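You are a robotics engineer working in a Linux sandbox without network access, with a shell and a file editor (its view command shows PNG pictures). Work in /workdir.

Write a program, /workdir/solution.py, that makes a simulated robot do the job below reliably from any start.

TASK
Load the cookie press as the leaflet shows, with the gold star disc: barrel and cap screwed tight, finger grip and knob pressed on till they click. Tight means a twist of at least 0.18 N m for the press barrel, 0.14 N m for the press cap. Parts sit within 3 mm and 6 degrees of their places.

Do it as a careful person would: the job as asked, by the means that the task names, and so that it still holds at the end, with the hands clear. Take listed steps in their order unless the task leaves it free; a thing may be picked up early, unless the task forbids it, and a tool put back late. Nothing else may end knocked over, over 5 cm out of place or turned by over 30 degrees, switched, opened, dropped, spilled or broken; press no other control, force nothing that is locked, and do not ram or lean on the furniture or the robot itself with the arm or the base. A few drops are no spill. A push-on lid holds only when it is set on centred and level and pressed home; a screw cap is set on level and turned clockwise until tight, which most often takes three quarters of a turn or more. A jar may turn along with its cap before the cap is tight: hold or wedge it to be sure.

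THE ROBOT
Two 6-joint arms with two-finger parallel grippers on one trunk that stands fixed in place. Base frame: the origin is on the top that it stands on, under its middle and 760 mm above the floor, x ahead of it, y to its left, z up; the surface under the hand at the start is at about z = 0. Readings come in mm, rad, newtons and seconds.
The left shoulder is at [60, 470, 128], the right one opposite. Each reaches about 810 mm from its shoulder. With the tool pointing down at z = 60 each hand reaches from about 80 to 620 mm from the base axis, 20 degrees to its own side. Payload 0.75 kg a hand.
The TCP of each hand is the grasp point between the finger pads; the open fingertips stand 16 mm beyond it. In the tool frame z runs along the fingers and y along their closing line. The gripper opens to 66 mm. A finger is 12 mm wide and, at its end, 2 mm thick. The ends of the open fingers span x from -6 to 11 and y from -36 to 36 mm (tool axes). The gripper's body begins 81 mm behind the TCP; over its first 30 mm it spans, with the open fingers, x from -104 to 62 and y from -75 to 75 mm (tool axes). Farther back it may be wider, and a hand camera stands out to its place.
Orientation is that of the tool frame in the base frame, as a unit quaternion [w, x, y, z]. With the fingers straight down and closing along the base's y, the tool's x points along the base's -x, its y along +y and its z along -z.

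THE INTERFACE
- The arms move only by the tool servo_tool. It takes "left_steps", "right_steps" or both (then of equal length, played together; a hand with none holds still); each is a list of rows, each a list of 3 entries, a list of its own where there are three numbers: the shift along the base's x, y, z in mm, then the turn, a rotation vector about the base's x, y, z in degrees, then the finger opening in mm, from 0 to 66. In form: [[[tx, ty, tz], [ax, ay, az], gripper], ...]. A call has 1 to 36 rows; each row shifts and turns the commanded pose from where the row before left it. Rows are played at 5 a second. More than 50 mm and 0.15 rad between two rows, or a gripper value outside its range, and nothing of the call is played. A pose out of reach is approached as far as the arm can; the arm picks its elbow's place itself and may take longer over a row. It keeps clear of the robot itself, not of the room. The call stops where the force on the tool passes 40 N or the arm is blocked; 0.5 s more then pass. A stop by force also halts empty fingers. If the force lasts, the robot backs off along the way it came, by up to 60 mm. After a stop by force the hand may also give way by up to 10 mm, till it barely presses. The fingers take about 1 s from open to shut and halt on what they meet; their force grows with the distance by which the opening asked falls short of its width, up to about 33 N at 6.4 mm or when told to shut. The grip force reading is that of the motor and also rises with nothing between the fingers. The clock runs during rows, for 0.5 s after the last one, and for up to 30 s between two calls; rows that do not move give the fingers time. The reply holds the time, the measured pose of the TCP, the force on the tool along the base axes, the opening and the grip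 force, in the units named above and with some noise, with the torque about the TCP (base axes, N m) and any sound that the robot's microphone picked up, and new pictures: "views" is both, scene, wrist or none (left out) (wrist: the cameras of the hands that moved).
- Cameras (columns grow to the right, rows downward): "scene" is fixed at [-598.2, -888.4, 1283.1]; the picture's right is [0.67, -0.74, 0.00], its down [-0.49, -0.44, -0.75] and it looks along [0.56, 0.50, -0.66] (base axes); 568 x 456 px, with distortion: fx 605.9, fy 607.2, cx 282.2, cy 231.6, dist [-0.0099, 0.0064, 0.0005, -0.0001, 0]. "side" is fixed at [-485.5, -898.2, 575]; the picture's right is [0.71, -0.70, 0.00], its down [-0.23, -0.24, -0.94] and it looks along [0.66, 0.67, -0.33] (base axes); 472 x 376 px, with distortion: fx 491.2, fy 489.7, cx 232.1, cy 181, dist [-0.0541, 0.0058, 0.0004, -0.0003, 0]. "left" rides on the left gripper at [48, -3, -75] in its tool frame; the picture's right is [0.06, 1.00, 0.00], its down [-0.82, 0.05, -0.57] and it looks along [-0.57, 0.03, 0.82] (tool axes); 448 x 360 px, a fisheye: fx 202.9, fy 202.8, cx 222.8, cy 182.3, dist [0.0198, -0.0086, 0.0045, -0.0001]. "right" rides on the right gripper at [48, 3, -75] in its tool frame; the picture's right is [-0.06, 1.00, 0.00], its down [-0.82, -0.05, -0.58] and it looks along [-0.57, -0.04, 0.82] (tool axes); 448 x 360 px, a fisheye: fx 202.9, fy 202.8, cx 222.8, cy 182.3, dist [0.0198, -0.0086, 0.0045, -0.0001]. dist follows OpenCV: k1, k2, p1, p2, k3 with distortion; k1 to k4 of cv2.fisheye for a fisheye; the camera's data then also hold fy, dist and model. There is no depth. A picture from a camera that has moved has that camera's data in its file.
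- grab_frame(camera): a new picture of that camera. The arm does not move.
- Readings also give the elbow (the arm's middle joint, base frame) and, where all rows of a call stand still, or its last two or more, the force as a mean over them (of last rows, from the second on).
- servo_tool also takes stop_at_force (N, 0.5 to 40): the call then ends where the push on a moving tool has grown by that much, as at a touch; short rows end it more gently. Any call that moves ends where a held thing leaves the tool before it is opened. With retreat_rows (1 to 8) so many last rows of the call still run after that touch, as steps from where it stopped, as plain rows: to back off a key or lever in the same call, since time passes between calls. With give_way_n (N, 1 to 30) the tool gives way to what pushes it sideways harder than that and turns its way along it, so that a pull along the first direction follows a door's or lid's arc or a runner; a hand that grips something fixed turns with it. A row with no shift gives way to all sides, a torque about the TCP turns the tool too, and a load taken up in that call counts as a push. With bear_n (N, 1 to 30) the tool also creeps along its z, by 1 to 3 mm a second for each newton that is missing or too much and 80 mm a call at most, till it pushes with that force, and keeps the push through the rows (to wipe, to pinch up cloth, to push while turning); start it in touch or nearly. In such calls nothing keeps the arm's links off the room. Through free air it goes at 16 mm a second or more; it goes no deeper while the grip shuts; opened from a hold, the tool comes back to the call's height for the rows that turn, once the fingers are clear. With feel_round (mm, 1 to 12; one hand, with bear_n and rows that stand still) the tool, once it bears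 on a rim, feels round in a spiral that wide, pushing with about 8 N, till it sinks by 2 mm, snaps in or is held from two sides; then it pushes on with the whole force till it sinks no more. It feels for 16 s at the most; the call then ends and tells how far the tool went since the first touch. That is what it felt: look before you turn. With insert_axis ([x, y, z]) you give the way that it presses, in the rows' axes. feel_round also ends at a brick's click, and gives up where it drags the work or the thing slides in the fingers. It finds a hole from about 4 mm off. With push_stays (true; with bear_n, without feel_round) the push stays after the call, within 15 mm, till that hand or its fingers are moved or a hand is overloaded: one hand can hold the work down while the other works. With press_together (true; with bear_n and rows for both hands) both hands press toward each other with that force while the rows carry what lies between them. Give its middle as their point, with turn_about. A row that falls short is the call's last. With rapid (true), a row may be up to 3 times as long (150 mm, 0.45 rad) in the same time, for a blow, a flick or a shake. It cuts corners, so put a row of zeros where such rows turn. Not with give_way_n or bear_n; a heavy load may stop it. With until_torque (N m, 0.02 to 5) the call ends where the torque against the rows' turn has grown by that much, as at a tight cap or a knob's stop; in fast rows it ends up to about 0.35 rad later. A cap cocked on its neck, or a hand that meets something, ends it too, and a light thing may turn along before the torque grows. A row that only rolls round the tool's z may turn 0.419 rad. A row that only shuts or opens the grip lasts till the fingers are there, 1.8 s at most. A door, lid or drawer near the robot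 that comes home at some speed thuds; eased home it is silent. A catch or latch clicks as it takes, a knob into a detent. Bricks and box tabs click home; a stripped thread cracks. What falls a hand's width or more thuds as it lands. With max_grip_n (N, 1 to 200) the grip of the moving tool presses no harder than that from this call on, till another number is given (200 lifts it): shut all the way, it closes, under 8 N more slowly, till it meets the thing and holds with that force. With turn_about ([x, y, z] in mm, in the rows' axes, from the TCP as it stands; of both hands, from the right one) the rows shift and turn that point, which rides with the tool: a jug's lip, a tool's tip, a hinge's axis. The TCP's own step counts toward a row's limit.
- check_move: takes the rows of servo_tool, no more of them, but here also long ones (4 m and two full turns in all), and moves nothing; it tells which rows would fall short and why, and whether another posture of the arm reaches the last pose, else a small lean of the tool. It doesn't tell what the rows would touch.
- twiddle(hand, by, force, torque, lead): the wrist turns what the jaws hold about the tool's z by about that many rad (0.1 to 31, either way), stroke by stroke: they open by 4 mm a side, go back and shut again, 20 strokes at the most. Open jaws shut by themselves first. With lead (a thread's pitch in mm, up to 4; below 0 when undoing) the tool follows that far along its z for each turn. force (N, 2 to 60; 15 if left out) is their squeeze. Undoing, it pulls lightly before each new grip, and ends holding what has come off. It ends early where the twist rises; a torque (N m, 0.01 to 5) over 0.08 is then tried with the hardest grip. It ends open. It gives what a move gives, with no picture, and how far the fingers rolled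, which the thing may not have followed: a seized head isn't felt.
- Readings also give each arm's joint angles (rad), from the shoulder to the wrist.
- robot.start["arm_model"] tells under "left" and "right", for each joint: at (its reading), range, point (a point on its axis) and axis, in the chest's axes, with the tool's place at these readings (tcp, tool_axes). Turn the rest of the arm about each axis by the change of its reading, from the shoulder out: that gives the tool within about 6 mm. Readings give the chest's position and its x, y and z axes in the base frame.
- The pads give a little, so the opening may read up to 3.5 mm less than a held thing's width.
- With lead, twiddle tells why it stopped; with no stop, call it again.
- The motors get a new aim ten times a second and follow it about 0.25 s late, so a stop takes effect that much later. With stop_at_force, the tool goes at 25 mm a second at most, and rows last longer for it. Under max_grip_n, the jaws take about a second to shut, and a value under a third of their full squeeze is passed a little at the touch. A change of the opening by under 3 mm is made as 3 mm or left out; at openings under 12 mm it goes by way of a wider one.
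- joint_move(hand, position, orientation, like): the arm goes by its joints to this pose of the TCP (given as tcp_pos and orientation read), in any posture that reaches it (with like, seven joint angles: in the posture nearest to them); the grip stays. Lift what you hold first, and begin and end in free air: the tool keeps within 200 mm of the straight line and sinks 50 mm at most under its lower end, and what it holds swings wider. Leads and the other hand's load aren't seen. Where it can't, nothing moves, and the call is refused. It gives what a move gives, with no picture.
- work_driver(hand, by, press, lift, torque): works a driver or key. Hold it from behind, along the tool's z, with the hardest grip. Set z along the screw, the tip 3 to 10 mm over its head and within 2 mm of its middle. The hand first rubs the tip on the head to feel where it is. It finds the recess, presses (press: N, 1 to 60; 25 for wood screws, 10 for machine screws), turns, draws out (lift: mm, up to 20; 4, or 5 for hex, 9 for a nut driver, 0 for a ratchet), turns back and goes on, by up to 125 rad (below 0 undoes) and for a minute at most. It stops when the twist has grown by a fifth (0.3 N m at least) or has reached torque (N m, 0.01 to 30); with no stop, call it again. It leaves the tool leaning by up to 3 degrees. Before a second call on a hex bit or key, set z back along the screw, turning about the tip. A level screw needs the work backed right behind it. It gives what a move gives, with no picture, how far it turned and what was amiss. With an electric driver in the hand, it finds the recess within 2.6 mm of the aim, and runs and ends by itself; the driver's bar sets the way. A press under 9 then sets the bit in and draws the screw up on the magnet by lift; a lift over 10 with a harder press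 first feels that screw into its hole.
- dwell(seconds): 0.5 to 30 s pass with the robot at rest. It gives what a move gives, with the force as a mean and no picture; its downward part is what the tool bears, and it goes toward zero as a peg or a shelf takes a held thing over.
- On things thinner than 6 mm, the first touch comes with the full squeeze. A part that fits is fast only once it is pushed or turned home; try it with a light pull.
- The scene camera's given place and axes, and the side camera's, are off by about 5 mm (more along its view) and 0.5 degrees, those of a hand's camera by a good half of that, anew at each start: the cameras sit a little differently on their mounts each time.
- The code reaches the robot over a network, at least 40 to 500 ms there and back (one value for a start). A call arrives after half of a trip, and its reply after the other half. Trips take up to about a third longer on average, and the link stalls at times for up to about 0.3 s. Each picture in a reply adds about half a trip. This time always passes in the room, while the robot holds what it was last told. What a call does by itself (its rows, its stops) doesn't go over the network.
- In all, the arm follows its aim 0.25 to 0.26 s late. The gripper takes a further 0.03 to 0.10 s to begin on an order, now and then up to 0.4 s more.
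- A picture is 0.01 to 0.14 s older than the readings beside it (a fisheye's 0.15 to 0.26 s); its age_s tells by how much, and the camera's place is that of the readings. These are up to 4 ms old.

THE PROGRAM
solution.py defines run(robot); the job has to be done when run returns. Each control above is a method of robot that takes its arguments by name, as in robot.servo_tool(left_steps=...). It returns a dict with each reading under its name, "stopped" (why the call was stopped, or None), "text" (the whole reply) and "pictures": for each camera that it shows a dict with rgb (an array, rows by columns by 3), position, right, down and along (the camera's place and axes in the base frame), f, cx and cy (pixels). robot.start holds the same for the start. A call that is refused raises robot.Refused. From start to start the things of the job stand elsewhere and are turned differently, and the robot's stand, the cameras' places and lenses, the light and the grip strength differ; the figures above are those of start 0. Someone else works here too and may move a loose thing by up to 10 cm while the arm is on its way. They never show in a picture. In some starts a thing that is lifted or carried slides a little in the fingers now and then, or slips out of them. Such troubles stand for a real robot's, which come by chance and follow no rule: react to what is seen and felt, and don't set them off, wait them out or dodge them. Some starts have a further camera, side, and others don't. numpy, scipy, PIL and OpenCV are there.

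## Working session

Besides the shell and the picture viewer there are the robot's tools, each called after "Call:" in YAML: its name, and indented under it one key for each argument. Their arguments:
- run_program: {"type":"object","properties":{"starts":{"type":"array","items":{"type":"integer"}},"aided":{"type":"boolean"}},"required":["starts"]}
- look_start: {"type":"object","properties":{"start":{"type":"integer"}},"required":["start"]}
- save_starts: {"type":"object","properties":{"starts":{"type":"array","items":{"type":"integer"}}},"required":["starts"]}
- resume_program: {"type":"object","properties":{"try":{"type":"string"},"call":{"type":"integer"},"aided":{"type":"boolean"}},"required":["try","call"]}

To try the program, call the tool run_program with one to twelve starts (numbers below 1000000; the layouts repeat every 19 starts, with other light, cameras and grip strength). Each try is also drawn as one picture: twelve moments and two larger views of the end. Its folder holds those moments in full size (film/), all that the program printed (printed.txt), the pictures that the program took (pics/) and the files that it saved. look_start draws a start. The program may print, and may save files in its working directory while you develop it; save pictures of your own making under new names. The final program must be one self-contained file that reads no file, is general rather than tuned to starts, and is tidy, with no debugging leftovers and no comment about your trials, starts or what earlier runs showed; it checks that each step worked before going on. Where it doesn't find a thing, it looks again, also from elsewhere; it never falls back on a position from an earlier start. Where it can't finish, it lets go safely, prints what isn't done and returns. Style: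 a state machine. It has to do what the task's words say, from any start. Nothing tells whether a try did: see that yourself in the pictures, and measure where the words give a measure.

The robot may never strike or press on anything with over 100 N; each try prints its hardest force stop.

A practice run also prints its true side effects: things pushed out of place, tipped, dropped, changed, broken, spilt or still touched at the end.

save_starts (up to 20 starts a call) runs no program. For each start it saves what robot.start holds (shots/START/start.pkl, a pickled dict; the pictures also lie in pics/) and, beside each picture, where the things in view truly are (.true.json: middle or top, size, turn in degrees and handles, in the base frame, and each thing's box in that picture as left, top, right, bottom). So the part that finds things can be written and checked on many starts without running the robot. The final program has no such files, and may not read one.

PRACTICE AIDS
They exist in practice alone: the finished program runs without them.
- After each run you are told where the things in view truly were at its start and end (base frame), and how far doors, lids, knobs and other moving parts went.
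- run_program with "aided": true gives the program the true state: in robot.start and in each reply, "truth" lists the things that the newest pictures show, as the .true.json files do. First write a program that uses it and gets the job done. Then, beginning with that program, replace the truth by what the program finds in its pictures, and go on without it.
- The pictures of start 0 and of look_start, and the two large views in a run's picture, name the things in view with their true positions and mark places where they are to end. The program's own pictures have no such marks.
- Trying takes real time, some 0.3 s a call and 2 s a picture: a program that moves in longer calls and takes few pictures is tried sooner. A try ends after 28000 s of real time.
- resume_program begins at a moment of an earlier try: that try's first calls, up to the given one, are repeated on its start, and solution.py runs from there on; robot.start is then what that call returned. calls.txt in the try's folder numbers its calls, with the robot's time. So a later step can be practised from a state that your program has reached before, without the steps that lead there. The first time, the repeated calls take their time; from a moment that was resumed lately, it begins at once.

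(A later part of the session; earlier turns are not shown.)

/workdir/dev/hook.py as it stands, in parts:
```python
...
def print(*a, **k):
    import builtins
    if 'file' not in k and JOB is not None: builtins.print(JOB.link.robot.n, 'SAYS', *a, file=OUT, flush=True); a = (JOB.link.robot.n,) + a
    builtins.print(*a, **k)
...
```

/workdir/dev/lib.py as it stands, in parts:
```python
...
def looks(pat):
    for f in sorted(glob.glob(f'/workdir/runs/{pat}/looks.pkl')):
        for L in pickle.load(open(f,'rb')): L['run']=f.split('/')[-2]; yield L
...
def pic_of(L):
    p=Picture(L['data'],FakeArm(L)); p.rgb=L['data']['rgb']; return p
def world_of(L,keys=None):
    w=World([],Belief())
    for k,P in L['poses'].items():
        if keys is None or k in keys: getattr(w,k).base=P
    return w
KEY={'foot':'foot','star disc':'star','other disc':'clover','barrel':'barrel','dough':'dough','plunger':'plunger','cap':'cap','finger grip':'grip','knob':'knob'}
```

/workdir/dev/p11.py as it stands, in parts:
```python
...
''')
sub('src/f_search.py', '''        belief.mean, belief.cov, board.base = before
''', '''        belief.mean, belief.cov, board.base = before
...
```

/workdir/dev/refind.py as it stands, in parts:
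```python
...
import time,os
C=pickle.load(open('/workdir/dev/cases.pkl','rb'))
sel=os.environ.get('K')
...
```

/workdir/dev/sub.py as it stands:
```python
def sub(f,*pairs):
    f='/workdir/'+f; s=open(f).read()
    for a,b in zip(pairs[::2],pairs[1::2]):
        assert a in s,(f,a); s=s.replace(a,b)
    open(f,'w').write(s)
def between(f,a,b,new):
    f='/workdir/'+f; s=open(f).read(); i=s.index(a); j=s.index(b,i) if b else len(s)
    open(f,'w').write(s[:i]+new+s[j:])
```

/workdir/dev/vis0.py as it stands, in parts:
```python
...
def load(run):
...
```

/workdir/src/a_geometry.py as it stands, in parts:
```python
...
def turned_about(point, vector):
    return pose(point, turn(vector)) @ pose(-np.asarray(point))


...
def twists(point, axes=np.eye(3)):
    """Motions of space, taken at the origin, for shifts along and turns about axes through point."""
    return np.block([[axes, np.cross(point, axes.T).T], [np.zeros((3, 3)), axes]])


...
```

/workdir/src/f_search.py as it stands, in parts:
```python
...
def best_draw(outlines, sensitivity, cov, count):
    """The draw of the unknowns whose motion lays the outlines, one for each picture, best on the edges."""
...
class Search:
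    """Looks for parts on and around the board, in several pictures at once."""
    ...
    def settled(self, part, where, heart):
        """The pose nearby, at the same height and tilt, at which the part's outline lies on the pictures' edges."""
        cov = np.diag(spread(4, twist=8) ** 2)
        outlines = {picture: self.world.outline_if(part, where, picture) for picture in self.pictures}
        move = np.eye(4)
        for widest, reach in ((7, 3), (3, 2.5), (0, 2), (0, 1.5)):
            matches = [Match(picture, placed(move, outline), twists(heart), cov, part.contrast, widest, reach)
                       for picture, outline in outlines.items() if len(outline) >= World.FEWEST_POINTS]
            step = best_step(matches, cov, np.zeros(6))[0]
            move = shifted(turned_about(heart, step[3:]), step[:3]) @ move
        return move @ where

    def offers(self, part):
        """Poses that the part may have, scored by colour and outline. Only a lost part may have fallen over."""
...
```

```bash
cd /workdir; cat > /tmp/p.py <<'EOF'
import sys; sys.path.insert(0,'/workdir/dev')
from sub import *
sub('src/f_search.py','''        move = np.eye(4)
        for widest, reach in ((7, 3), (3, 2.5), (0, 2), (0, 1.5)):
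''','''        move = turned_about(heart, best_draw(outlines, twists(heart), 1.5 * cov, 200)[3:])
        for widest, reach in ((7, 3), (3, 2.5), (0, 2), (0, 1.5)):
''')
EOF
python3 /tmp/p.py; cd dev; cat > first.py <<'EOF'
from lib import *
import os
if not os.path.exists('first.pkl'):
    C=[]
    for f in sorted(glob.glob('/workdir/runs/02[12]*/looks.pkl')):
        LK=pickle.load(open(f,'rb')); S=[L for L in LK if L['state']==LK[0]['state'] and L['side']=='left']
        C.append((f.split('/')[-2],S[:3],S[-1]['poses'],len(S)))
    pickle.dump(C,open('first.pkl','wb')); sys.exit()
for run,S,poses,n in pickle.load(open('first.pkl','rb'))[int(sys.argv[1])::2]:
    w=world_of(dict(poses=poses),['board']); pics=[pic_of(L) for L in S]; se=Search(w,pics); out=[]
    for p in w.parts:
        k=KEY[p.name]; O=sorted(se.offers(p),key=lambda o:-o.score); d=lambda o,k=k: np.linalg.norm((o.where-poses[k])[:2,3])
        g=max([o.score for o in O if d(o)<8],default=0); b=max([o.score for o in O if min(d(o,j) for j in poses if j!='board')>28],default=0)
        thief=max([o.score for o in O if d(o)>28 and min(d(o,j) for j in poses if j!='board')<28],default=0)
        out.append('%s %d/%d/%d'%(k[:3],g*100,b*100,thief*100))
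    print(run[9:],n,*out,flush=True)
EOF
export OMP_NUM_THREADS=1; python3 first.py; (K="plunger cap dough" python3 refind.py 0 2; python3 first.py 0) > /tmp/s1 & (K="plunger cap dough" python3 refind.py 1 2; python3 first.py 1) > /tmp/s2; wait; sort -k3,3 -s /tmp/s1 /tmp/s2 | sed 's/(s0\./(./g; s/ 0\./ ./g; s/  */ /g; s/\/0\/0//g' | grep -vE "(dough|plunger) t0"
```

```text
0 40 cap t0 .74(.90 t0 d1) vs .57(.76 t180 d8) | .74(.88 t0 d0) vs .41(.53 t90 d227) 3s
6 45 cap t0 .78(.84 t0 d0) vs .51(.60 t143 d7) | .81(.85 t0 d0) vs .44(.64 t90 d335) 3s
10 50 cap t0 .76(.88 t0 d0) vs .59(.77 t143 d5) | .74(.84 t0 d0) vs .47(.60 t143 d8) 4s
12 53 cap t0 .86(.87 t0 d0) vs .63(.71 t143 d7) | .89(.90 t0 d0) vs .51(.58 t143 d5) 5s
7 45 cap t0 .70(.81 t0 d1) vs .49(.61 t143 d5) | .72(.80 t0 d1) vs .40(.51 t180 d7) 4s
29 60 cap t0 .65(.75 t0 d1) vs .47(.68 t90 d341) | .70(.78 t0 d1) vs .44(.66 t90 d341) 4s
43 66 cap t0 .87(.87 t0 d2) vs .60(.70 t180 d5) | .87(.88 t0 d2) vs .49(.55 t143 d6) 4s
14 55 dough t90 .73(.83 t90 d0) vs .39(.57 t90 d25) | .70(.80 t90 d0) vs .40(.57 t90 d23) 5s
13 55 dough t90 .77(.84 t90 d1) vs .40(.57 t90 d29) | .79(.85 t90 d0) vs .40(.55 t90 d26) 5s
15 55 dough t90 .70(.81 t90 d0) vs .40(.56 t90 d25) | .72(.82 t90 d0) vs .39(.54 t90 d24) 4s
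23 59 dough t90 .78(.83 t90 d0) vs .39(.57 t90 d26) | .79(.84 t90 d0) vs .42(.61 t90 d19) 3s
37 62 dough t90 .82(.90 t90 d1) vs .46(.65 t90 d19) | .80(.87 t90 d0) vs .43(.60 t90 d20) 6s
38 4 foo 79/11/25 sta 90/13/0 clo 57/11/30 bar 68/25/0 dou 60/16/0 plu 86/0/15 cap 81/11/27 gri 75/35/0 kno 74/22/0
40 4 foo 75/13/27 sta 91/15/0 clo 74/14/40 bar 68/24/0 dou 76/20/0 plu 84/24/22 cap 68/0/32 gri 73/36/0 kno 72/22/0
42 4 foo 77/18/31 sta 94/15/0 clo 69/16/33 bar 72/38/0 dou 67/43/0 plu 83/9/0 cap 80/23/30 gri 72/29/0 kno 72/37/0
44 4 foo 80/15/32 sta 91/28/0 clo 72/15/36 bar 67/42/0 dou 69/36/0 plu 88 cap 74/0/31 gri 71/28/0 kno 74/30/34
46 4 foo 72/11/26 sta 78/17/0 clo 59/21/37 bar 64/35/0 dou 64/27/0 plu 81/6/0 cap 59/16/32 gri 65/24/0 kno 57/43/0
48 4 foo 77/14/27 sta 90/16/0 clo 67/26/32 bar 76/34/0 dou 72/39/0 plu 87 cap 66/16/27 gri 78/32/0 kno 74/31/0
51 4 foo 72/13/32 sta 67/17/0 clo 61/14/35 bar 60/35/0 dou 58/20/0 plu 82/12/0 cap 72/0/27 gri 64/29/0 kno 72/24/32
55 5 foo 70/12/25 sta 92/17/0 clo 74/16/33 bar 49/25/0 dou 57/24/24 plu 69/7/20 cap 55/23/30 gri 62/24/0 kno 51/28/21
58 4 foo 80/7/24 sta 75/10/0 clo 63/10/29 bar 58/28/0 dou 55/10/0 plu 76/10/0 cap 60/0/21 gri 65/26/0 kno 61/26/0
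60 4 foo 70/14/28 sta 79/19/0 clo 58/19/30 bar 63/30/30 dou 63/27/0 plu 76/24/0 cap 66/19/30 gri 58/27/0 kno 69/28/0
62 4 foo 73/19/30 sta 88/20/0 clo 68/21/0 bar 68/31/0 dou 71/24/0 plu 88/0/24 cap 86/0/33 gri 70/28/0 kno 74/23/35
39 4 foo 81/12/29 sta 89/11/0 clo 65/14/0 bar 66/29/0 dou 77/14/0 plu 82/16/0 cap 61/0/28 gri 76/28/0 kno 64/23/35
41 4 foo 76/15/31 sta 86/25/0 clo 69/26/34 bar 66/35/0 dou 68/32/0 plu 86/13/0 cap 76/27/31 gri 66/40/0 kno 74/36/0
43 4 foo 77/12/30 sta 94/10/0 clo 72/21/0 bar 61/23/0 dou 69/13/0 plu 86 cap 88/0/27 gri 73/28/0 kno 74/23/0
45 4 foo 77/12/24 sta 90/14/0 clo 75/20/29 bar 58/28/0 dou 56/13/0 plu 80/9/24 cap 71/13/26 gri 70/26/0 kno 65/32/0
47 4 foo 77/12/25 sta 92/8/0 clo 79/13/28 bar 68/33/0 dou 74/18/0 plu 84/0/21 cap 72/0/27 gri 76/27/0 kno 76/20/0
50 4 foo 71/12/29 sta 94/21/0 clo 75/16/27 bar 75/32/0 dou 65/18/0 plu 83/14/0 cap 78/0/31 gri 71/27/0 kno 64/28/35
53 4 foo 78/20/31 sta 92/21/0 clo 67/19/31 bar 73/30/0 dou 69/27/0 plu 85/0/26 cap 85/19/33 gri 68/32/0 kno 72/26/36
56 4 foo 72/11/27 sta 89/12/0 clo 70/16/35 bar 72/21/0 dou 64/12/0 plu 81 cap 67/9/29 gri 77/34/0 kno 76/27/33
59 4 foo 78/13/27 sta 93/21/0 clo 75/14/23 bar 71/29/0 dou 66/22/0 plu 77/8/22 cap 66/0/29 gri 77/31/0 kno 67/31/32
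61 4 foo 77/15/31 sta 90/16/0 clo 74/13/0 bar 64/37/0 dou 71/25/0 plu 87/0/26 cap 82/0/21 gri 69/30/0 kno 80/31/36
66 4 foo 74/12/31 sta 95/20/0 clo 80/17/30 bar 67/35/0 dou 63/23/0 plu 81/0/20 cap 74/15/27 gri 77/27/0 kno 75/31/0
40 62 plunger t100 .72(.78 t100 d0) vs .48(.51 t100 d92) | .71(.77 t100 d0) vs .41(.60 t100 d510) 3s
25 59 plunger t100 .52(.57 t100 d6) vs .43(.61 t100 d381) 2s
39 62 plunger t100 .69(.77 t100 d0) vs .31(.45 t100 d485) | .68(.75 t100 d0) vs .31(.45 t100 d485) 3s
```

```bash
cd /workdir; ls; wc -l src/*; cat build.sh; cat src/a_geometry.py src/b_shapes.py
```

```text
__pycache__
build.sh
dev
mont.py
pics
runs
shots
show.py
solution.py
src
start0
truth.py
v
  125 src/a_geometry.py
  172 src/b_shapes.py
   92 src/c_picture.py
  269 src/d_arm.py
  312 src/e_world.py
  167 src/f_search.py
  280 src/g_plan.py
  487 src/h_job.py
 1904 total
#!/bin/bash
cd /workdir
if [ -z "$1" ]; then cat src/*.py > solution.py; else cat src/*.py dev/hook.py dev/$1.py > solution.py; if [ -z "$2" ]; then echo "RESUME = None" >> solution.py; else echo "RESUME = '$2'" >> solution.py; fi; fi
python3 -m py_compile solution.py && wc -l solution.py
"""Load the cookie press: star disc, barrel, dough, plunger, cap, finger grip, knob.

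The hand cameras do all the measuring. Outlines of the board, the parts and the fingers are matched
to the pictures, and one Kalman filter turns the matches into the places of the parts and the errors
of the two arms. A state machine (Job) then fetches, fits and checks one part after the other.
Lengths are in mm, angles in rad, poses are 4 x 4 matrices in the base frame.
"""
from collections import namedtuple
from enum import Enum
from heapq import heappop, heappush
from itertools import chain, product

import cv2
import numpy as np
from scipy.spatial.transform import Rotation

UP = np.array([0.0, 0.0, 1.0])
DEG = np.pi / 180
BOARD_TOP = 12.0


class Trouble(Exception):
    """A step did not work out."""


# ---------------------------------------------------------------- geometry

def unit(v):
    return v / np.maximum(np.linalg.norm(v, axis=-1, keepdims=True), 1e-12)


def turn(vector):
    return cv2.Rodrigues(np.asarray(vector, float))[0]


def turn_of(matrix):
    return Rotation.from_matrix(matrix).as_rotvec()


def pose(position=(0, 0, 0), axes=np.eye(3)):
    result = np.eye(4)
    result[:3, :3], result[:3, 3] = axes, position
    return result


def inverse(frame):
    return pose(-frame[:3, 3] @ frame[:3, :3], frame[:3, :3].T)


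def apply(frame, points):
    return np.asarray(points, float) @ frame[:3, :3].T + frame[:3, 3]


def shifted(frame, by):
    return pose(by) @ frame


def turned_about(point, vector):
    return pose(point, turn(vector)) @ pose(-np.asarray(point))


def offset(six):
    """The pose given by a shift and a rotation vector."""
    return pose(six[:3], turn(six[3:]))


def difference(goal, frame):
    """Shift and rotation vector that lead from frame to goal."""
    return np.r_[goal[:3, 3] - frame[:3, 3], turn_of(goal[:3, :3] @ frame[:3, :3].T)]


def twists(point, axes=np.eye(3)):
    """Motions of space, taken at the origin, for shifts along and turns about axes through point."""
    return np.block([[axes, np.cross(point, axes.T).T], [np.zeros((3, 3)), axes]])


def tilt(frame):
    return np.arccos(np.clip(frame[2, 2], -1, 1))


def righting(frame):
    """The least turn that sets a frame's z upright."""
    return turn(unit(np.cross(frame[:3, 2], UP)) * tilt(frame))


def heading(vector):
    return np.arctan2(vector[1], vector[0])


def wrapped(angle, period=2 * np.pi):
    return (angle + period / 2) % period - period / 2


def tool_axes(yaw, lean=0.0):
    """Fingers down, camera facing along yaw, fingertips swung forward by lean."""
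    return turn(UP * yaw) @ turn([0, -lean, 0]) @ np.diag([-1.0, 1.0, -1.0])


def squared_up(matrix):
    left, _, right = np.linalg.svd(matrix)
    return left @ right


class Belief:
    """One Gaussian estimate over all unknowns, handed out in blocks."""

    def __init__(self):
        self.mean = np.zeros(0)
        self.cov = np.zeros((0, 0))

    def add(self, sigma):
        block = slice(len(self.mean), len(self.mean) + len(sigma))
        self.mean = np.pad(self.mean, (0, len(sigma)))
        self.cov = np.pad(self.cov, (0, len(sigma)))
        self.fade(block, 0.0, sigma)
        return block

    def fade(self, block, kept, sigma):
        """Forget a block in part; sigma is its spread once it is wholly forgotten."""
        self.mean[block] *= kept
        self.cov[block] *= kept
        self.cov[:, block] *= kept
        self.cov[block, block] += (1 - kept ** 2) * np.diag(np.square(sigma))


# ---------------------------------------------------------------- shapes
# An outline has one row for each point: position, tangent, outward normal, and how clearly it shows.
# A hull has one row for each cylinder that bounds the shape: radius, bottom and top.

def arc(centre, radius, start, end, count):
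    angles = np.linspace(start, end, count)
    return np.c_[np.cos(angles), np.sin(angles)] * radius + centre


def rings(*circles):
    return np.vstack([np.c_[arc((0, 0), radius, 0, 330 * DEG, 12), np.full(12, height)] for radius, height in circles])


def point_symmetric(*arcs):
    return np.vstack(arcs + tuple(-a for a in arcs))


def placed(where, outline):
    axes = where[:3, :3].T
    return np.c_[apply(where, outline[:, :3]), outline[:, 3:6] @ axes, outline[:, 6:9] @ axes, outline[:, 9]]


class Lathe:
    """A turned part, from its (radius, height) profile taken counter-clockwise.

    creases are corners that show even where both their faces are seen; faint ones often don't show.
    """
    CELLS = 4

    def __init__(self, profile, creases=(), faint=()):
        self.profile = np.array(profile, float)
        self.creases, self.faint = creases, faint
        self.radius, self.height = self.profile.max(0)
        self.corners = rings(*(corner for corner in profile if corner[0]))
        self.hull = np.array([(max(a[0], b[0]), a[1], b[1]) for a, b in zip(profile, profile[1:]) if b[1] > a[1]])
        grid = np.zeros((int(self.height * self.CELLS) + 3, int(self.radius * self.CELLS) + 3), np.uint8)
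        cv2.fillPoly(grid, [np.round(self.profile * self.CELLS * 8).astype(np.int32)], 1, shift=3)
        self.solid = cv2.erode(grid, np.ones((3, 3), np.uint8)) > 0

    def contains(self, points):
        column = (np.hypot(points[..., 0], points[..., 1]) * self.CELLS + 0.5).astype(int)
        row = (points[..., 2] * self.CELLS + 0.5).astype(int)
        rows, columns = self.solid.shape
        return self.solid[np.clip(row, 0, rows - 1), np.minimum(column, columns - 1)] & (row >= 0)

    def outline(self, eye, step):
        runs = np.roll(self.profile, -1, 0) - self.profile
        normals = unit(runs[:, ::-1] * [1, -1])
        distance, bearing = np.hypot(eye[0], eye[1]), heading(eye)
        rows = [np.zeros((0, 10))]

        def sweep(angles, place, tangent, normal, faint):
            out = np.c_[np.cos(angles), np.sin(angles), 0 * angles]
            lifted = [out * v[..., :1] + UP * v[..., 1:] for v in (place, tangent, normal)]
            if not tangent.any():
                lifted[1] = np.cross(UP, out)
            rows.append(np.c_[np.hstack(lifted), np.where(faint, 0.2, 1 + 0 * angles)])

        for i, corner in enumerate(self.profile):
            before, after = normals[i - 1], normals[i]
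            if corner[0] > 0 and before[0] * after[1] > before[1] * after[0]:
                count = max(16, int(2 * np.pi * corner[0] / step))
                angles = (np.arange(count) + 0.5) * 2 * np.pi / count
                to_eye = np.c_[distance * np.cos(angles), eye[2] + 0 * angles] - corner
                faces = (to_eye @ before > 0) * 1 + (to_eye @ after > 0)
                seen = (faces == 1) | ((faces == 2) & (i in self.creases))
                sweep(bearing + angles[seen], corner, np.zeros(2), unit(before + after),
                      (i in self.faint) | (faces[seen] == 2))
            if after[0] > 1e-6:
                cosine = (corner[0] - after[1] * (eye[2] - corner[1]) / after[0]) / distance
                count = max(1, int(np.linalg.norm(runs[i]) / step))
                places = corner + runs[i] * (np.arange(count)[:, None] + 0.5) / count
                for side in (-1, 1) if abs(cosine) < 1 else ():
                    sweep(np.full(count, bearing + side * np.arccos(cosine)), places, unit(runs[i]), after,
                          i in self.faint)
        return np.vstack(rows)


class Prism:
    """A flat part, from its plan taken counter-clockwise."""
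    CELLS = 2

    def __init__(self, plan, height, top_only=False):
        self.plan, self.height, self.top_only = np.array(plan, float), height, top_only
        self.radius = np.linalg.norm(self.plan, axis=1).max()
        grid = np.zeros((int(2 * (self.radius + 2) * self.CELLS),) * 2, np.uint8)
        cv2.fillPoly(grid, [np.round((self.plan + self.radius + 2) * self.CELLS * 8).astype(np.int32)], 1, shift=3)
        self.solid = cv2.erode(grid, np.ones((3, 3), np.uint8)) > 0

    def contains(self, points):
        cell = np.clip(((points[..., :2] + self.radius + 2) * self.CELLS + 0.5).astype(int), 0, len(self.solid) - 1)
        return self.solid[cell[..., 1], cell[..., 0]] & (abs(points[..., 2] - self.height / 2) < self.height / 2 - 0.2)

    def outline(self, eye, step):
        rows = []
        for corner, run in zip(self.plan, np.roll(self.plan, -1, 0) - self.plan):
            count = max(1, int(np.linalg.norm(run) / step))
            places = corner + run * (np.arange(count)[:, None] + 0.5) / count
            normal = unit(run[::-1] * [1, -1])
            top = self.top_only or ((eye[:2] - corner) @ normal > 0) != (eye[2] > self.height)
            rest = np.r_[self.height * top, unit(run), 0, normal * 0.7, 0.7 if top else -0.7, 1]
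            rows.append(np.c_[places, np.tile(rest, (count, 1))])
        return np.vstack(rows)


class Winged(Lathe):
    """A ring with two wings, the ends of a bar that lies flush with its top."""

    def __init__(self, bore, hub, height, bar):
        super().__init__([(bore, 0), (hub, 0), (hub, height), (bore, height)])
        self.hub, self.bar, self.lift = hub, bar, UP * (height - bar.height)
        self.radius, self.hull = bar.radius, np.array([(bar.radius, 0, height)])
        self.corners = np.vstack([self.corners, np.c_[bar.plan, np.full(len(bar.plan), height)]])

    def beyond_hub(self, points):
        return np.hypot(points[..., 0], points[..., 1]) > self.hub - 0.5

    def contains(self, points):
        return super().contains(points) | (self.bar.contains(points - self.lift) & self.beyond_hub(points))

    def outline(self, eye, step):
        ring, wings = super().outline(eye, step), placed(pose(self.lift), self.bar.outline(eye - self.lift, step))
        joined = self.bar.contains(ring[:, :3] - self.lift - UP)
        return np.vstack([ring[~(joined & self.beyond_hub(ring))], wings[self.beyond_hub(wings)]])


BOARD_HALF = np.array([249.75, 129.5])
BOARD = Prism(point_symmetric(arc(BOARD_HALF - 14, 14, 0, 90 * DEG, 5),
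                              arc((BOARD_HALF - 14) * [-1, 1], 14, 90 * DEG, np.pi, 5)), BOARD_TOP, top_only=True)
FOOT = Lathe([(31.5, 0), (33.8, 0), (29.5, 12.6), (29.3, 26.8), (26.3, 26.8), (26.3, 13.4), (21.7, 13.4), (21.7, 11.6),
              (26, 11.6)], creases=(3, 4), faint=(6, 7))
DISC = Lathe([(0, 0), (24.6, 0), (24.6, 1.8), (0, 1.8)])
DOUGH = Lathe([(0, 0), (18.2, 0), (21, 4), (21, 74), (18.2, 78), (0, 78)])
PLUNGER = Lathe([(0, 0), (21.8, 0), (22.4, 3.3), (22.4, 8.1), (5, 8.1), (5, 107.7), (0, 107.7)], creases=(5,))
BARREL = Lathe([(23.8, 0), (25.3, 0), (25.3, 115), (23.8, 115)], creases=(3,), faint=(0, 1))
CAP = Lathe([(0, 0), (29.1, 0), (29.1, 12.8), (26.8, 15.5), (11, 15.5), (11, 27.1), (10.2, 28), (6, 28), (6, 15),
             (0, 15)], creases=(7,))
GRIP = Winged(11.8, 16.3, 10.6, Prism(point_symmetric(arc((38.4, 0), 9.75, -90 * DEG, 90 * DEG, 7)), 4.5))
KNOB = Lathe([(0, 0), (10.3, 0), (10.6, 11.6), (17.2, 17), (17.8, 18.6), (17.8, 26.8), (16.8, 28.2), (9.9, 31.3),
              (0, 32)])

# One finger as the hand's camera sees it, in the tool frame, with y counted from its pad.
FINGER = np.array([(20, 90, -75), (27, 32, -52), (16.88, 23.21, -30), (8.45, 0.29, 16.55), (-1.39, 0.03, 15.76),
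                   (-25.46, 6.65, -50), (-32, 8, -80), (-32, 90, -90)])
PINCH = np.array([3.0, 0.0, 12.0])                # where the pads meet a part, near the fingertips
FINGERTIP = np.array([(8.45, 0, 16.6), (-1.4, 0, 16.0)])
FINGER_EDGES = ((2, 0.35, 0.95, 14), (3, 0.2, 0.8, 4), (4, 0.05, 0.85, 20))
FINGER_SPHERES = 10                               # so many of the hand's spheres, the first ones, are the fingers


def on_finger(points, side, width):
    return (points + [0, width / 2, 0]) * [1, side, 1]


def finger_outline(side, width):
    corners, rows = on_finger(FINGER, side, width), []
    for i, start, end, count in FINGER_EDGES:
        run = corners[i + 1] - corners[i]
        places = corners[i] + run * np.linspace(start, end, count)[:, None]
        rows.append(np.c_[places, np.tile(np.r_[unit(run), 0, 0, 0, 1], (count, 1))])
    return np.vstack(rows)


def hand_spheres(width):
    """Spheres (centre and radius, in the tool frame) that stand for the hand."""
    finger = np.array([(3.5, 0, 11, 5.5), (2.5, 3, 2, 8), (1, 7, -12, 12), (-1, 13, -30, 18), (-2, 20, -56, 26)])
    fingers = [np.c_[on_finger(finger[:, :3], side, width), finger[:, 3]] for side in (-1, 1)]
    rail = [(x, y, -104, 25) for x in (-15, 15) for y in (-52, -26, 0, 26, 52)]
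    mounts = [(x, y, z, 22) for x, z in ((-84, -108), (-58, -102), (-60, -135), (42, -92), (42, -120)) for y in (-10, 10)]
    return np.vstack(fingers + [rail, mounts, [(0, 0, -145, 45), (0, 0, -195, 45)]])
```

```bash
cd /workdir; cat src/c_picture.py src/d_arm.py
```

```text
# ---------------------------------------------------------------- pictures

class Picture:
    """A fisheye picture; its colour is split into lightness, redness and yellowness on a log scale."""
    IMAGE_CIRCLE = 218
    GAMMA = 2.0
    CHANNELS = np.float32([(0.25, 0.5, 0.25), (1, -1, 0), (-1.5, 2.5, -1)]).T / GAMMA

    def __init__(self, data, arm):
        self.arm = arm
        self.focal = np.array([data["f"], data["fy"]])
        self.centre = np.array([data["cx"], data["cy"]])
        self.dist = np.r_[np.asarray(data["dist"], float)[::-1], 1]
        self.light = cv2.GaussianBlur((np.asarray(data["rgb"], np.float32) + 15) ** self.GAMMA, (0, 0), 0.6)
        self.colour = np.log(self.light) @ self.CHANNELS
        rows, columns = np.indices(self.light.shape[:2])
        self.usable = np.hypot(columns - self.centre[0], rows - self.centre[1]) < self.IMAGE_CIRCLE
        self.usable[:3] = self.usable[-3:] = self.usable[:, :3] = self.usable[:, -3:] = False
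        self.camera = self.clear = None
        self.locate()

    def locate(self):
        """Take the camera's pose from the arm's present estimate, and mask the fingers."""
        self.camera = self.arm.camera
        mask = np.zeros(self.usable.shape, np.uint8)
        for side in (-1, 1):
            corners = apply(self.arm.pose, on_finger(FINGER, side, self.arm.width))
            border = np.linspace(corners, np.roll(corners, -1, 0), 8, axis=1).reshape(-1, 3)
            cv2.fillPoly(mask, [np.round(self.project(border)).astype(np.int32)], 1)
        self.clear = self.usable & (cv2.dilate(mask, np.ones((7, 7), np.uint8)) == 0)

    def project(self, points):
        points = apply(inverse(self.camera), points)
        across = np.hypot(points[..., 0], points[..., 1]) + 1e-9
        angle = np.arctan2(across, points[..., 2])
        spread = angle * np.polyval(self.dist, np.minimum(angle, 1.4) ** 2)
        return points[..., :2] * (spread / across)[..., None] * self.focal + self.centre

    def trace(self, outline):
        """The pixels of an outline and its normals there."""
        pixels = self.project(outline[:, :3])
        return pixels, unit(self.project(outline[:, :3] + 0.1 * outline[:, 3:6]) - pixels)[:, ::-1] * [1, -1]

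    def rays(self, pixels):
        flat = (pixels - self.centre) / self.focal
        angle = spread = np.linalg.norm(flat, axis=-1, keepdims=True) + 1e-12
        for _ in range(5):
            angle = spread / np.polyval(self.dist, angle ** 2)
        return np.concatenate([flat * np.sin(angle) / spread, np.cos(angle)], -1) @ self.camera[:3, :3].T

    @staticmethod
    def sample(pixels, image):
        grid = pixels.reshape(-1, pixels.shape[-2], 2).astype(np.float32)
        values = cv2.remap(image, grid, None, cv2.INTER_LINEAR, borderMode=cv2.BORDER_REPLICATE)
        return values.reshape(pixels.shape[:-1] + image.shape[2:])

    def shows(self, pixels):
        cell = np.clip(np.round(pixels).astype(int), 0, np.array(self.clear.shape[::-1]) - 1)
        return self.clear[cell[..., 1], cell[..., 0]]

    def edge_strength(self, pixels, normals, reach, weights):
        """How strong an edge is at each half pixel along the normals, to the reach on either side."""
        steps = np.arange(-2 * reach - 2, 2 * reach + 3) / 2
        line = pixels[:, None] + normals[:, None] * steps[:, None]
        along = normals[:, None, ::-1] * [1, -1]
        profile = sum(self.sample(line + along * side, self.light) for side in (-1.2, 0, 1.2))
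        change = (profile[:, 4:] - profile[:, :-4]) / np.exp(np.log(profile).mean(1, keepdims=True))
        return np.linalg.norm(change @ self.CHANNELS * weights, axis=-1)

    def find_edges(self, pixels, normals, slide, reach, weights):
        """Slide an outline onto the picture's edges, then snap each point to the best edge within reach.

        Returns how far each point went along its normal, and the strength of its edge.
        """
        span = int(1.5 * slide + reach) + 2
        strength = self.edge_strength(pixels, normals, span, weights)
        points = np.arange(len(pixels))
        steps = np.arange(-int(slide), int(slide) + 1)
        slides = np.stack(np.meshgrid(steps, steps), -1).reshape(-1, 2)
        support = np.tanh(strength / 0.2)[points, np.round(2 * (slides @ normals.T + span)).astype(int)].mean(1)
        best = slides[np.argmax(support * (1 - 0.2 * np.square(slides).sum(1) / max(slide, 1) ** 2))]
        away = np.arange(1, strength.shape[1] - 1) / 2 - span - (normals @ best)[:, None]
        inner = strength[:, 1:-1]
        peaks = (inner >= strength[:, :-2]) & (inner > strength[:, 2:]) & (abs(away) <= reach) & (inner > 0.04)
        merit = peaks * inner * np.exp(-0.5 * (away / (0.8 * reach)) ** 2)
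        peak = merit.argmax(1) + 1
        before, at, after = (strength[points, peak + i] for i in (-1, 0, 1))
        moved = peak / 2 - span + 0.25 * (before - after) / np.minimum(before - 2 * at + after, -1e-9)
        found = merit.max(1) > 0
        return np.where(found, moved, 0), np.where(found, at, 0)


# ---------------------------------------------------------------- arms

class Arm:
    """One arm: its kinematics with the errors that the pictures reveal, and its soft, sticky joints."""
    JOINTS = [0, 1, 3, 4, 5, 6]
    STIFFNESS = np.array([70.0, 240.0, 280.0, 65.0, 70.0, 10.0])           # N m / rad
    SLACK = np.array([2.2, 9.5, 4.5, 2.2, 2.2, 2.0]) / 1000                 # half of each joint's dead band
    FINEST_STEP = np.array([0.5, 1.5, 1.5, 1.0, 1.0, 4.0]) / 1000
    TURN_COST = np.array([0, 12, 8, 0, 0, 0])
    DRIFT = np.r_[[0.5] * 3, [0.1 * DEG] * 3]                               # what the error model leaves out

    def __init__(self, link, side, belief):
        self.link, self.side, self.belief = link, side, belief
        start = link.reading
        model, chest = start["arm_model"][side], np.asarray(start["chest position"], float)
        self.rest = np.array(model["at"])[self.JOINTS]
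        self.limits = np.array(model["range"])[self.JOINTS]
        self.points = np.array(model["point"])[self.JOINTS] + chest
        self.axes = unit(np.array(model["axis"])[self.JOINTS])
        self.tool = pose(model["tcp"] + chest, squared_up(np.array(model["tool_axes"]).T))
        self.shoulder = self.points[1]
        camera = start["pictures"][side]
        camera_axes = squared_up(np.array([camera["right"], camera["down"], camera["along"]]).T)
        self.mount = inverse(self.read_pose()) @ pose(camera["position"], camera_axes)
        self.joint_error = belief.add([2.3 * DEG] * 6)
        self.sag = belief.add([0.001, 0.002, 0.003, 0.004, 0.007, 0.001])
        self.base_error = belief.add([4, 4, 4, 0.4 * DEG, 0.4 * DEG, 0])
        self.drift = belief.add(self.DRIFT)
        self.mount_error = belief.add([3.0] * 3 + [0.35 * DEG] * 3)
        self.angles = self.read_angles()
        self.aim = self.solve(pose(self.reading("tcp_pos"), tool_axes(0)), self.angles, self.chain)
        self.way, self.droop = np.zeros(6), self.aim - self.angles
        self.opening = 66.0
        self.held, self.anchored = None, False

    # -- readings

    def reading(self, name):
        return self.link.reading[f"{self.side}_{name}"]

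    @property
    def width(self):
        return self.reading("gripper_width")

    @property
    def push(self):
        """The upward force on the tool, the joints' friction included."""
        return self.reading("ft_force")[2]

    @property
    def twist(self):
        """The torque against a clockwise turn of the tool."""
        return self.reading("wrist_torque")[2]

    def picture(self):
        return Picture(self.link.robot.grab_frame(camera=self.side)["pictures"][self.side], self)

    def read_pose(self):
        return pose(self.reading("tcp_pos"), Rotation.from_quat(np.roll(self.reading("orientation"), -1)).as_matrix())

    def read_angles(self):
        """The joint readings, sharpened by the steadier reading of the tool."""
        angles = np.array(self.reading("joint angles"))[self.JOINTS]
        trust = np.r_[[1 / 0.1] * 3, [1 / 0.0007] * 3]
        rows = np.vstack([self.jacobian(angles) * trust[:, None], np.eye(6) / 0.0008])
        misfit = np.r_[difference(self.read_pose(), self.chain(angles)[0]) * trust, np.zeros(6)]
        return angles + np.linalg.lstsq(rows, misfit, rcond=None)[0]

    def update(self):
        angles = self.read_angles()
        gone = abs(angles - self.angles) @ [1, 1, 1, 0.5, 0.5, 0.2]
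        self.belief.fade(self.drift, np.exp(-gone / 0.8), self.DRIFT)
        self.angles = angles

    # -- kinematics

    def chain(self, angles):
        """Pose of the tool, and place and axis of each joint, as the robot itself reckons them."""
        frame, points, axes = np.eye(4), [], []
        for point, axis, angle in zip(self.points, self.axes, angles - self.rest):
            points.append(apply(frame, point))
            axes.append(frame[:3, :3] @ axis)
            frame = frame @ turned_about(point, axis * angle)
        return frame @ self.tool, np.array(points), np.array(axes)

    def jacobian(self, angles):
        tool, points, axes = self.chain(angles)
        return np.vstack([np.cross(axes, tool[:3, 3] - points).T, axes.T])

    def weight_torques(self, angles):
        tool, points, axes = self.chain(angles)
        masses = [(points[1:3].mean(0), 1), (points[[2, 4]].mean(0), 2), (apply(tool, [-10, 0, -130]), 5)]
        return sum(np.sum(np.cross(place - points, -0.0078 * UP) * axes, 1) * (np.arange(6) <= last)
                   for place, last in masses)

    def true_chain(self, angles):
        mean = self.belief.mean
        tool, points, axes = self.chain(angles + mean[self.joint_error] + mean[self.sag] * self.weight_torques(angles))
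        base = pose(self.shoulder) @ offset(mean[self.base_error]) @ pose(-self.shoulder)
        return base @ tool @ offset(mean[self.drift]), apply(base, points), axes @ base[:3, :3].T

    @property
    def pose(self):
        return self.true_chain(self.angles)[0]

    def sensitivity(self):
        """How the tool moves with each unknown of the belief."""
        tool, points, axes = self.true_chain(self.angles)
        result = np.zeros((6, len(self.belief.mean)))
        result[:, self.joint_error] = np.vstack([np.cross(points, axes).T, axes.T])
        result[:, self.sag] = result[:, self.joint_error] * self.weight_torques(self.angles)
        result[:, self.base_error] = twists(self.shoulder)
        result[:, self.drift] = twists(tool[:3, 3], tool[:3, :3])
        return result

    @property
    def camera(self):
        return self.pose @ self.mount @ offset(self.belief.mean[self.mount_error])

    def camera_sensitivity(self):
        camera, result = self.camera, self.sensitivity()
        result[:, self.mount_error] = twists(camera[:3, 3], camera[:3, :3])
        return result

    def solve(self, goal, angles, model=None):
        """Joint readings that bring the tool to the goal, or None."""
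        for _ in range(25):
            tool, points, axes = (model or self.true_chain)(angles)
            error = difference(goal, tool)
            if abs(error[:3]).max() < 0.02 and abs(error[3:]).max() < 1e-4:
                return angles
            step = np.linalg.solve(np.vstack([np.cross(axes, tool[:3, 3] - points).T, axes.T]), error)
            angles = angles + step / max(1, abs(step).max() / 0.5)
        return None

    def reach(self, goal, angles):
        """Joint readings near the given ones that bring the tool to the goal."""
        angles = self.solve(goal, angles)
        if angles is None:
            raise Trouble(f"the {self.side} hand can't reach its goal")
        return angles

    def posture(self, goal):
        """A comfortable posture for the goal, off the joints' ends and the wrist's singularity, or None."""
        wrist = apply(goal, [0, 0, -200]) - self.shoulder
        if np.linalg.norm(wrist) > 615:
            return None
        swing = wrapped(heading(wrist) - heading(self.points[4] - self.shoulder)) * np.sign(self.axes[0, 2])
        seed = np.array([self.rest[0] + swing, 0.1, 1.5, 0.0, 1.2, 0.0])
        tool, _, axes = self.chain(seed)
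        seed[5] = difference(goal, tool)[3:] @ axes[5]
        angles = self.solve(goal, seed)
        if angles is None:
            return None
        angles[5] = wrapped(angles[5])
        inside = np.all(angles > self.limits[:, 0] + 0.12) and np.all(angles < self.limits[:, 1] - 0.12)
        return angles if inside and angles[2] > 0.4 and angles[4] > 0.25 and abs(angles[3]) < 2.1 else None

    def spheres(self, angles, width):
        """Spheres that stand for the hand and the forearm."""
        tool, points, _ = self.true_chain(angles)
        hand = hand_spheres(width)
        forearm = np.linspace(points[4], points[2], 8)[1:]
        return np.vstack([np.c_[apply(tool, hand[:, :3]), hand[:, 3]], np.c_[forearm, np.full(len(forearm), 38)]])

    # -- motion

    def play(self, aims, rests=1, **options):
        """Run the joints' aim through the given values."""
        rows = []
        for aim in aims:
            step = difference(self.chain(aim)[0], self.chain(self.aim)[0])
            pieces = int(max(np.linalg.norm(step[:3]) / 48, np.linalg.norm(step[3:]) / 0.145)) + 1
            rows += [[(step[:3] / pieces).tolist(), (step[3:] / pieces / DEG).tolist(), self.opening]] * pieces
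            self.aim = aim
        rows += [[[0, 0, 0], [0, 0, 0], self.opening]] * rests
        for first in range(0, len(rows), 36):
            stopped = self.link.servo(**{f"{self.side}_steps": rows[first:first + 36]}, **options)
            if stopped:
                self.aim, self.way = self.angles + self.droop, np.zeros(6)
                raise Trouble(f"the {self.side} arm {stopped}")

    def follow(self, path):
        """Take the joints through a path of readings, crossing a joint's dead band where it turns round."""
        reached, aims = self.angles, []
        for angles in path:
            self.way = np.where(abs(angles - reached) > self.FINEST_STEP, np.sign(angles - reached), self.way)
            reached = np.where(self.way * (angles - reached) > 0, angles, reached)
            aims.append(reached + self.droop + self.way * self.SLACK)
        self.play(aims)

    def line(self, start, end, shares):
        """Joint readings along a straight line of the TCP, the tool turning as the joints have it."""
        first, last = (self.true_chain(angles)[0][:3, 3] for angles in (start, end))
        for share in shares:
            between = start + share * (end - start)
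            exact = self.solve(pose(first + share * (last - first), self.true_chain(between)[0][:3, :3]), between)
            yield between if exact is None else exact

    def swing(self, end, speed=150.0):
        """Go straight to a posture, easing in and out."""
        length = np.linalg.norm(difference(self.true_chain(end)[0], self.pose)[:3])
        count = int(1.5 * max(5 * length / speed, abs(end - self.angles).max() / 0.13)) + 2
        self.follow(list(self.line(self.angles, end, (1 - np.cos(np.pi * np.arange(1, count + 1) / count)) / 2)))
        self.weigh()

    def glide(self, goal, speed=150.0):
        self.swing(self.reach(goal, self.angles), speed)

    def weigh(self):
        """Note how far the joints hang behind their aim in free air."""
        self.droop = self.aim - self.way * self.SLACK - self.angles

    def creep(self, goal, point):
        """A small step toward the goal that is exact sideways at a point of the tool.

        The shoulder and the elbow have wide dead bands, so they turn round only where that pays.
        """
        tool, points, axes = self.true_chain(self.angles)
        weight = 1 / np.array([0.15, 0.15, 0.4, 0.4 * DEG, 0.4 * DEG, 1.0 * DEG])
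        rows = np.vstack([np.cross(axes, apply(tool, point) - points).T, axes.T]) * weight[:, None]
        error = difference(goal @ pose(point), tool @ pose(point)) * [0.8, 0.8, 1, 1, 1, 1]
        rows, wanted = np.vstack([rows, np.eye(6) / 0.02]), np.r_[error * weight, np.zeros(6)]
        steps = [np.linalg.lstsq(rows * [1, shoulder, elbow, 1, 1, 1], wanted, rcond=None)[0].round(6)
                 for shoulder in (0, 1) for elbow in (0, 1)]
        step = min(steps, key=lambda step: np.sum((rows @ step - wanted) ** 2) + (step * self.way < 0) @ self.TURN_COST)
        way = np.where(step == 0, self.way, np.sign(step))
        aim = self.aim + step + (way - self.way) * self.SLACK * [0.5, 1, 1, 0.5, 0.5, 0.5]
        self.way = way
        self.play([aim])

    def lean_on(self, goals, point, force):
        """Go through the goals while a point of the tool pushes straight down with so many newtons."""
        aims, reached = [], self.angles
        for goal in goals:
            angles = self.reach(goal, reached)
            tool, points, axes = self.true_chain(angles)
            bend = np.cross(axes, apply(tool, point) - points) @ (-UP * force / 1000) / self.STIFFNESS
            wanted = angles + bend - (aims[-1] if aims else self.aim) + self.droop + self.way * self.SLACK
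            self.way = np.where(abs(wanted) > self.FINEST_STEP, np.sign(wanted), self.way)
            aims.append(angles + bend + self.droop + self.way * self.SLACK)
            reached = angles
        self.play(aims)

    def miss(self, goal, point):
        return apply(goal, point) - apply(self.pose, point)

    def grip(self, opening, force=None):
        self.opening = float(opening)
        self.play([], rests=3, **({} if force is None else {"max_grip_n": force}))


class Link:
    """The robot's controls; keeps the newest readings and the sounds heard."""

    def __init__(self, robot):
        self.robot, self.reading, self.arms, self.heard = robot, robot.start, [], ""

    def servo(self, **arguments):
        try:
            self.reading = self.robot.servo_tool(**arguments)
        except self.robot.Refused as refusal:
            raise Trouble(f"a move was refused: {refusal}") from refusal
        self.heard += " " + str(self.reading.get("heard", ""))
        for arm in self.arms:
            arm.update()
        return self.reading["stopped"]
```

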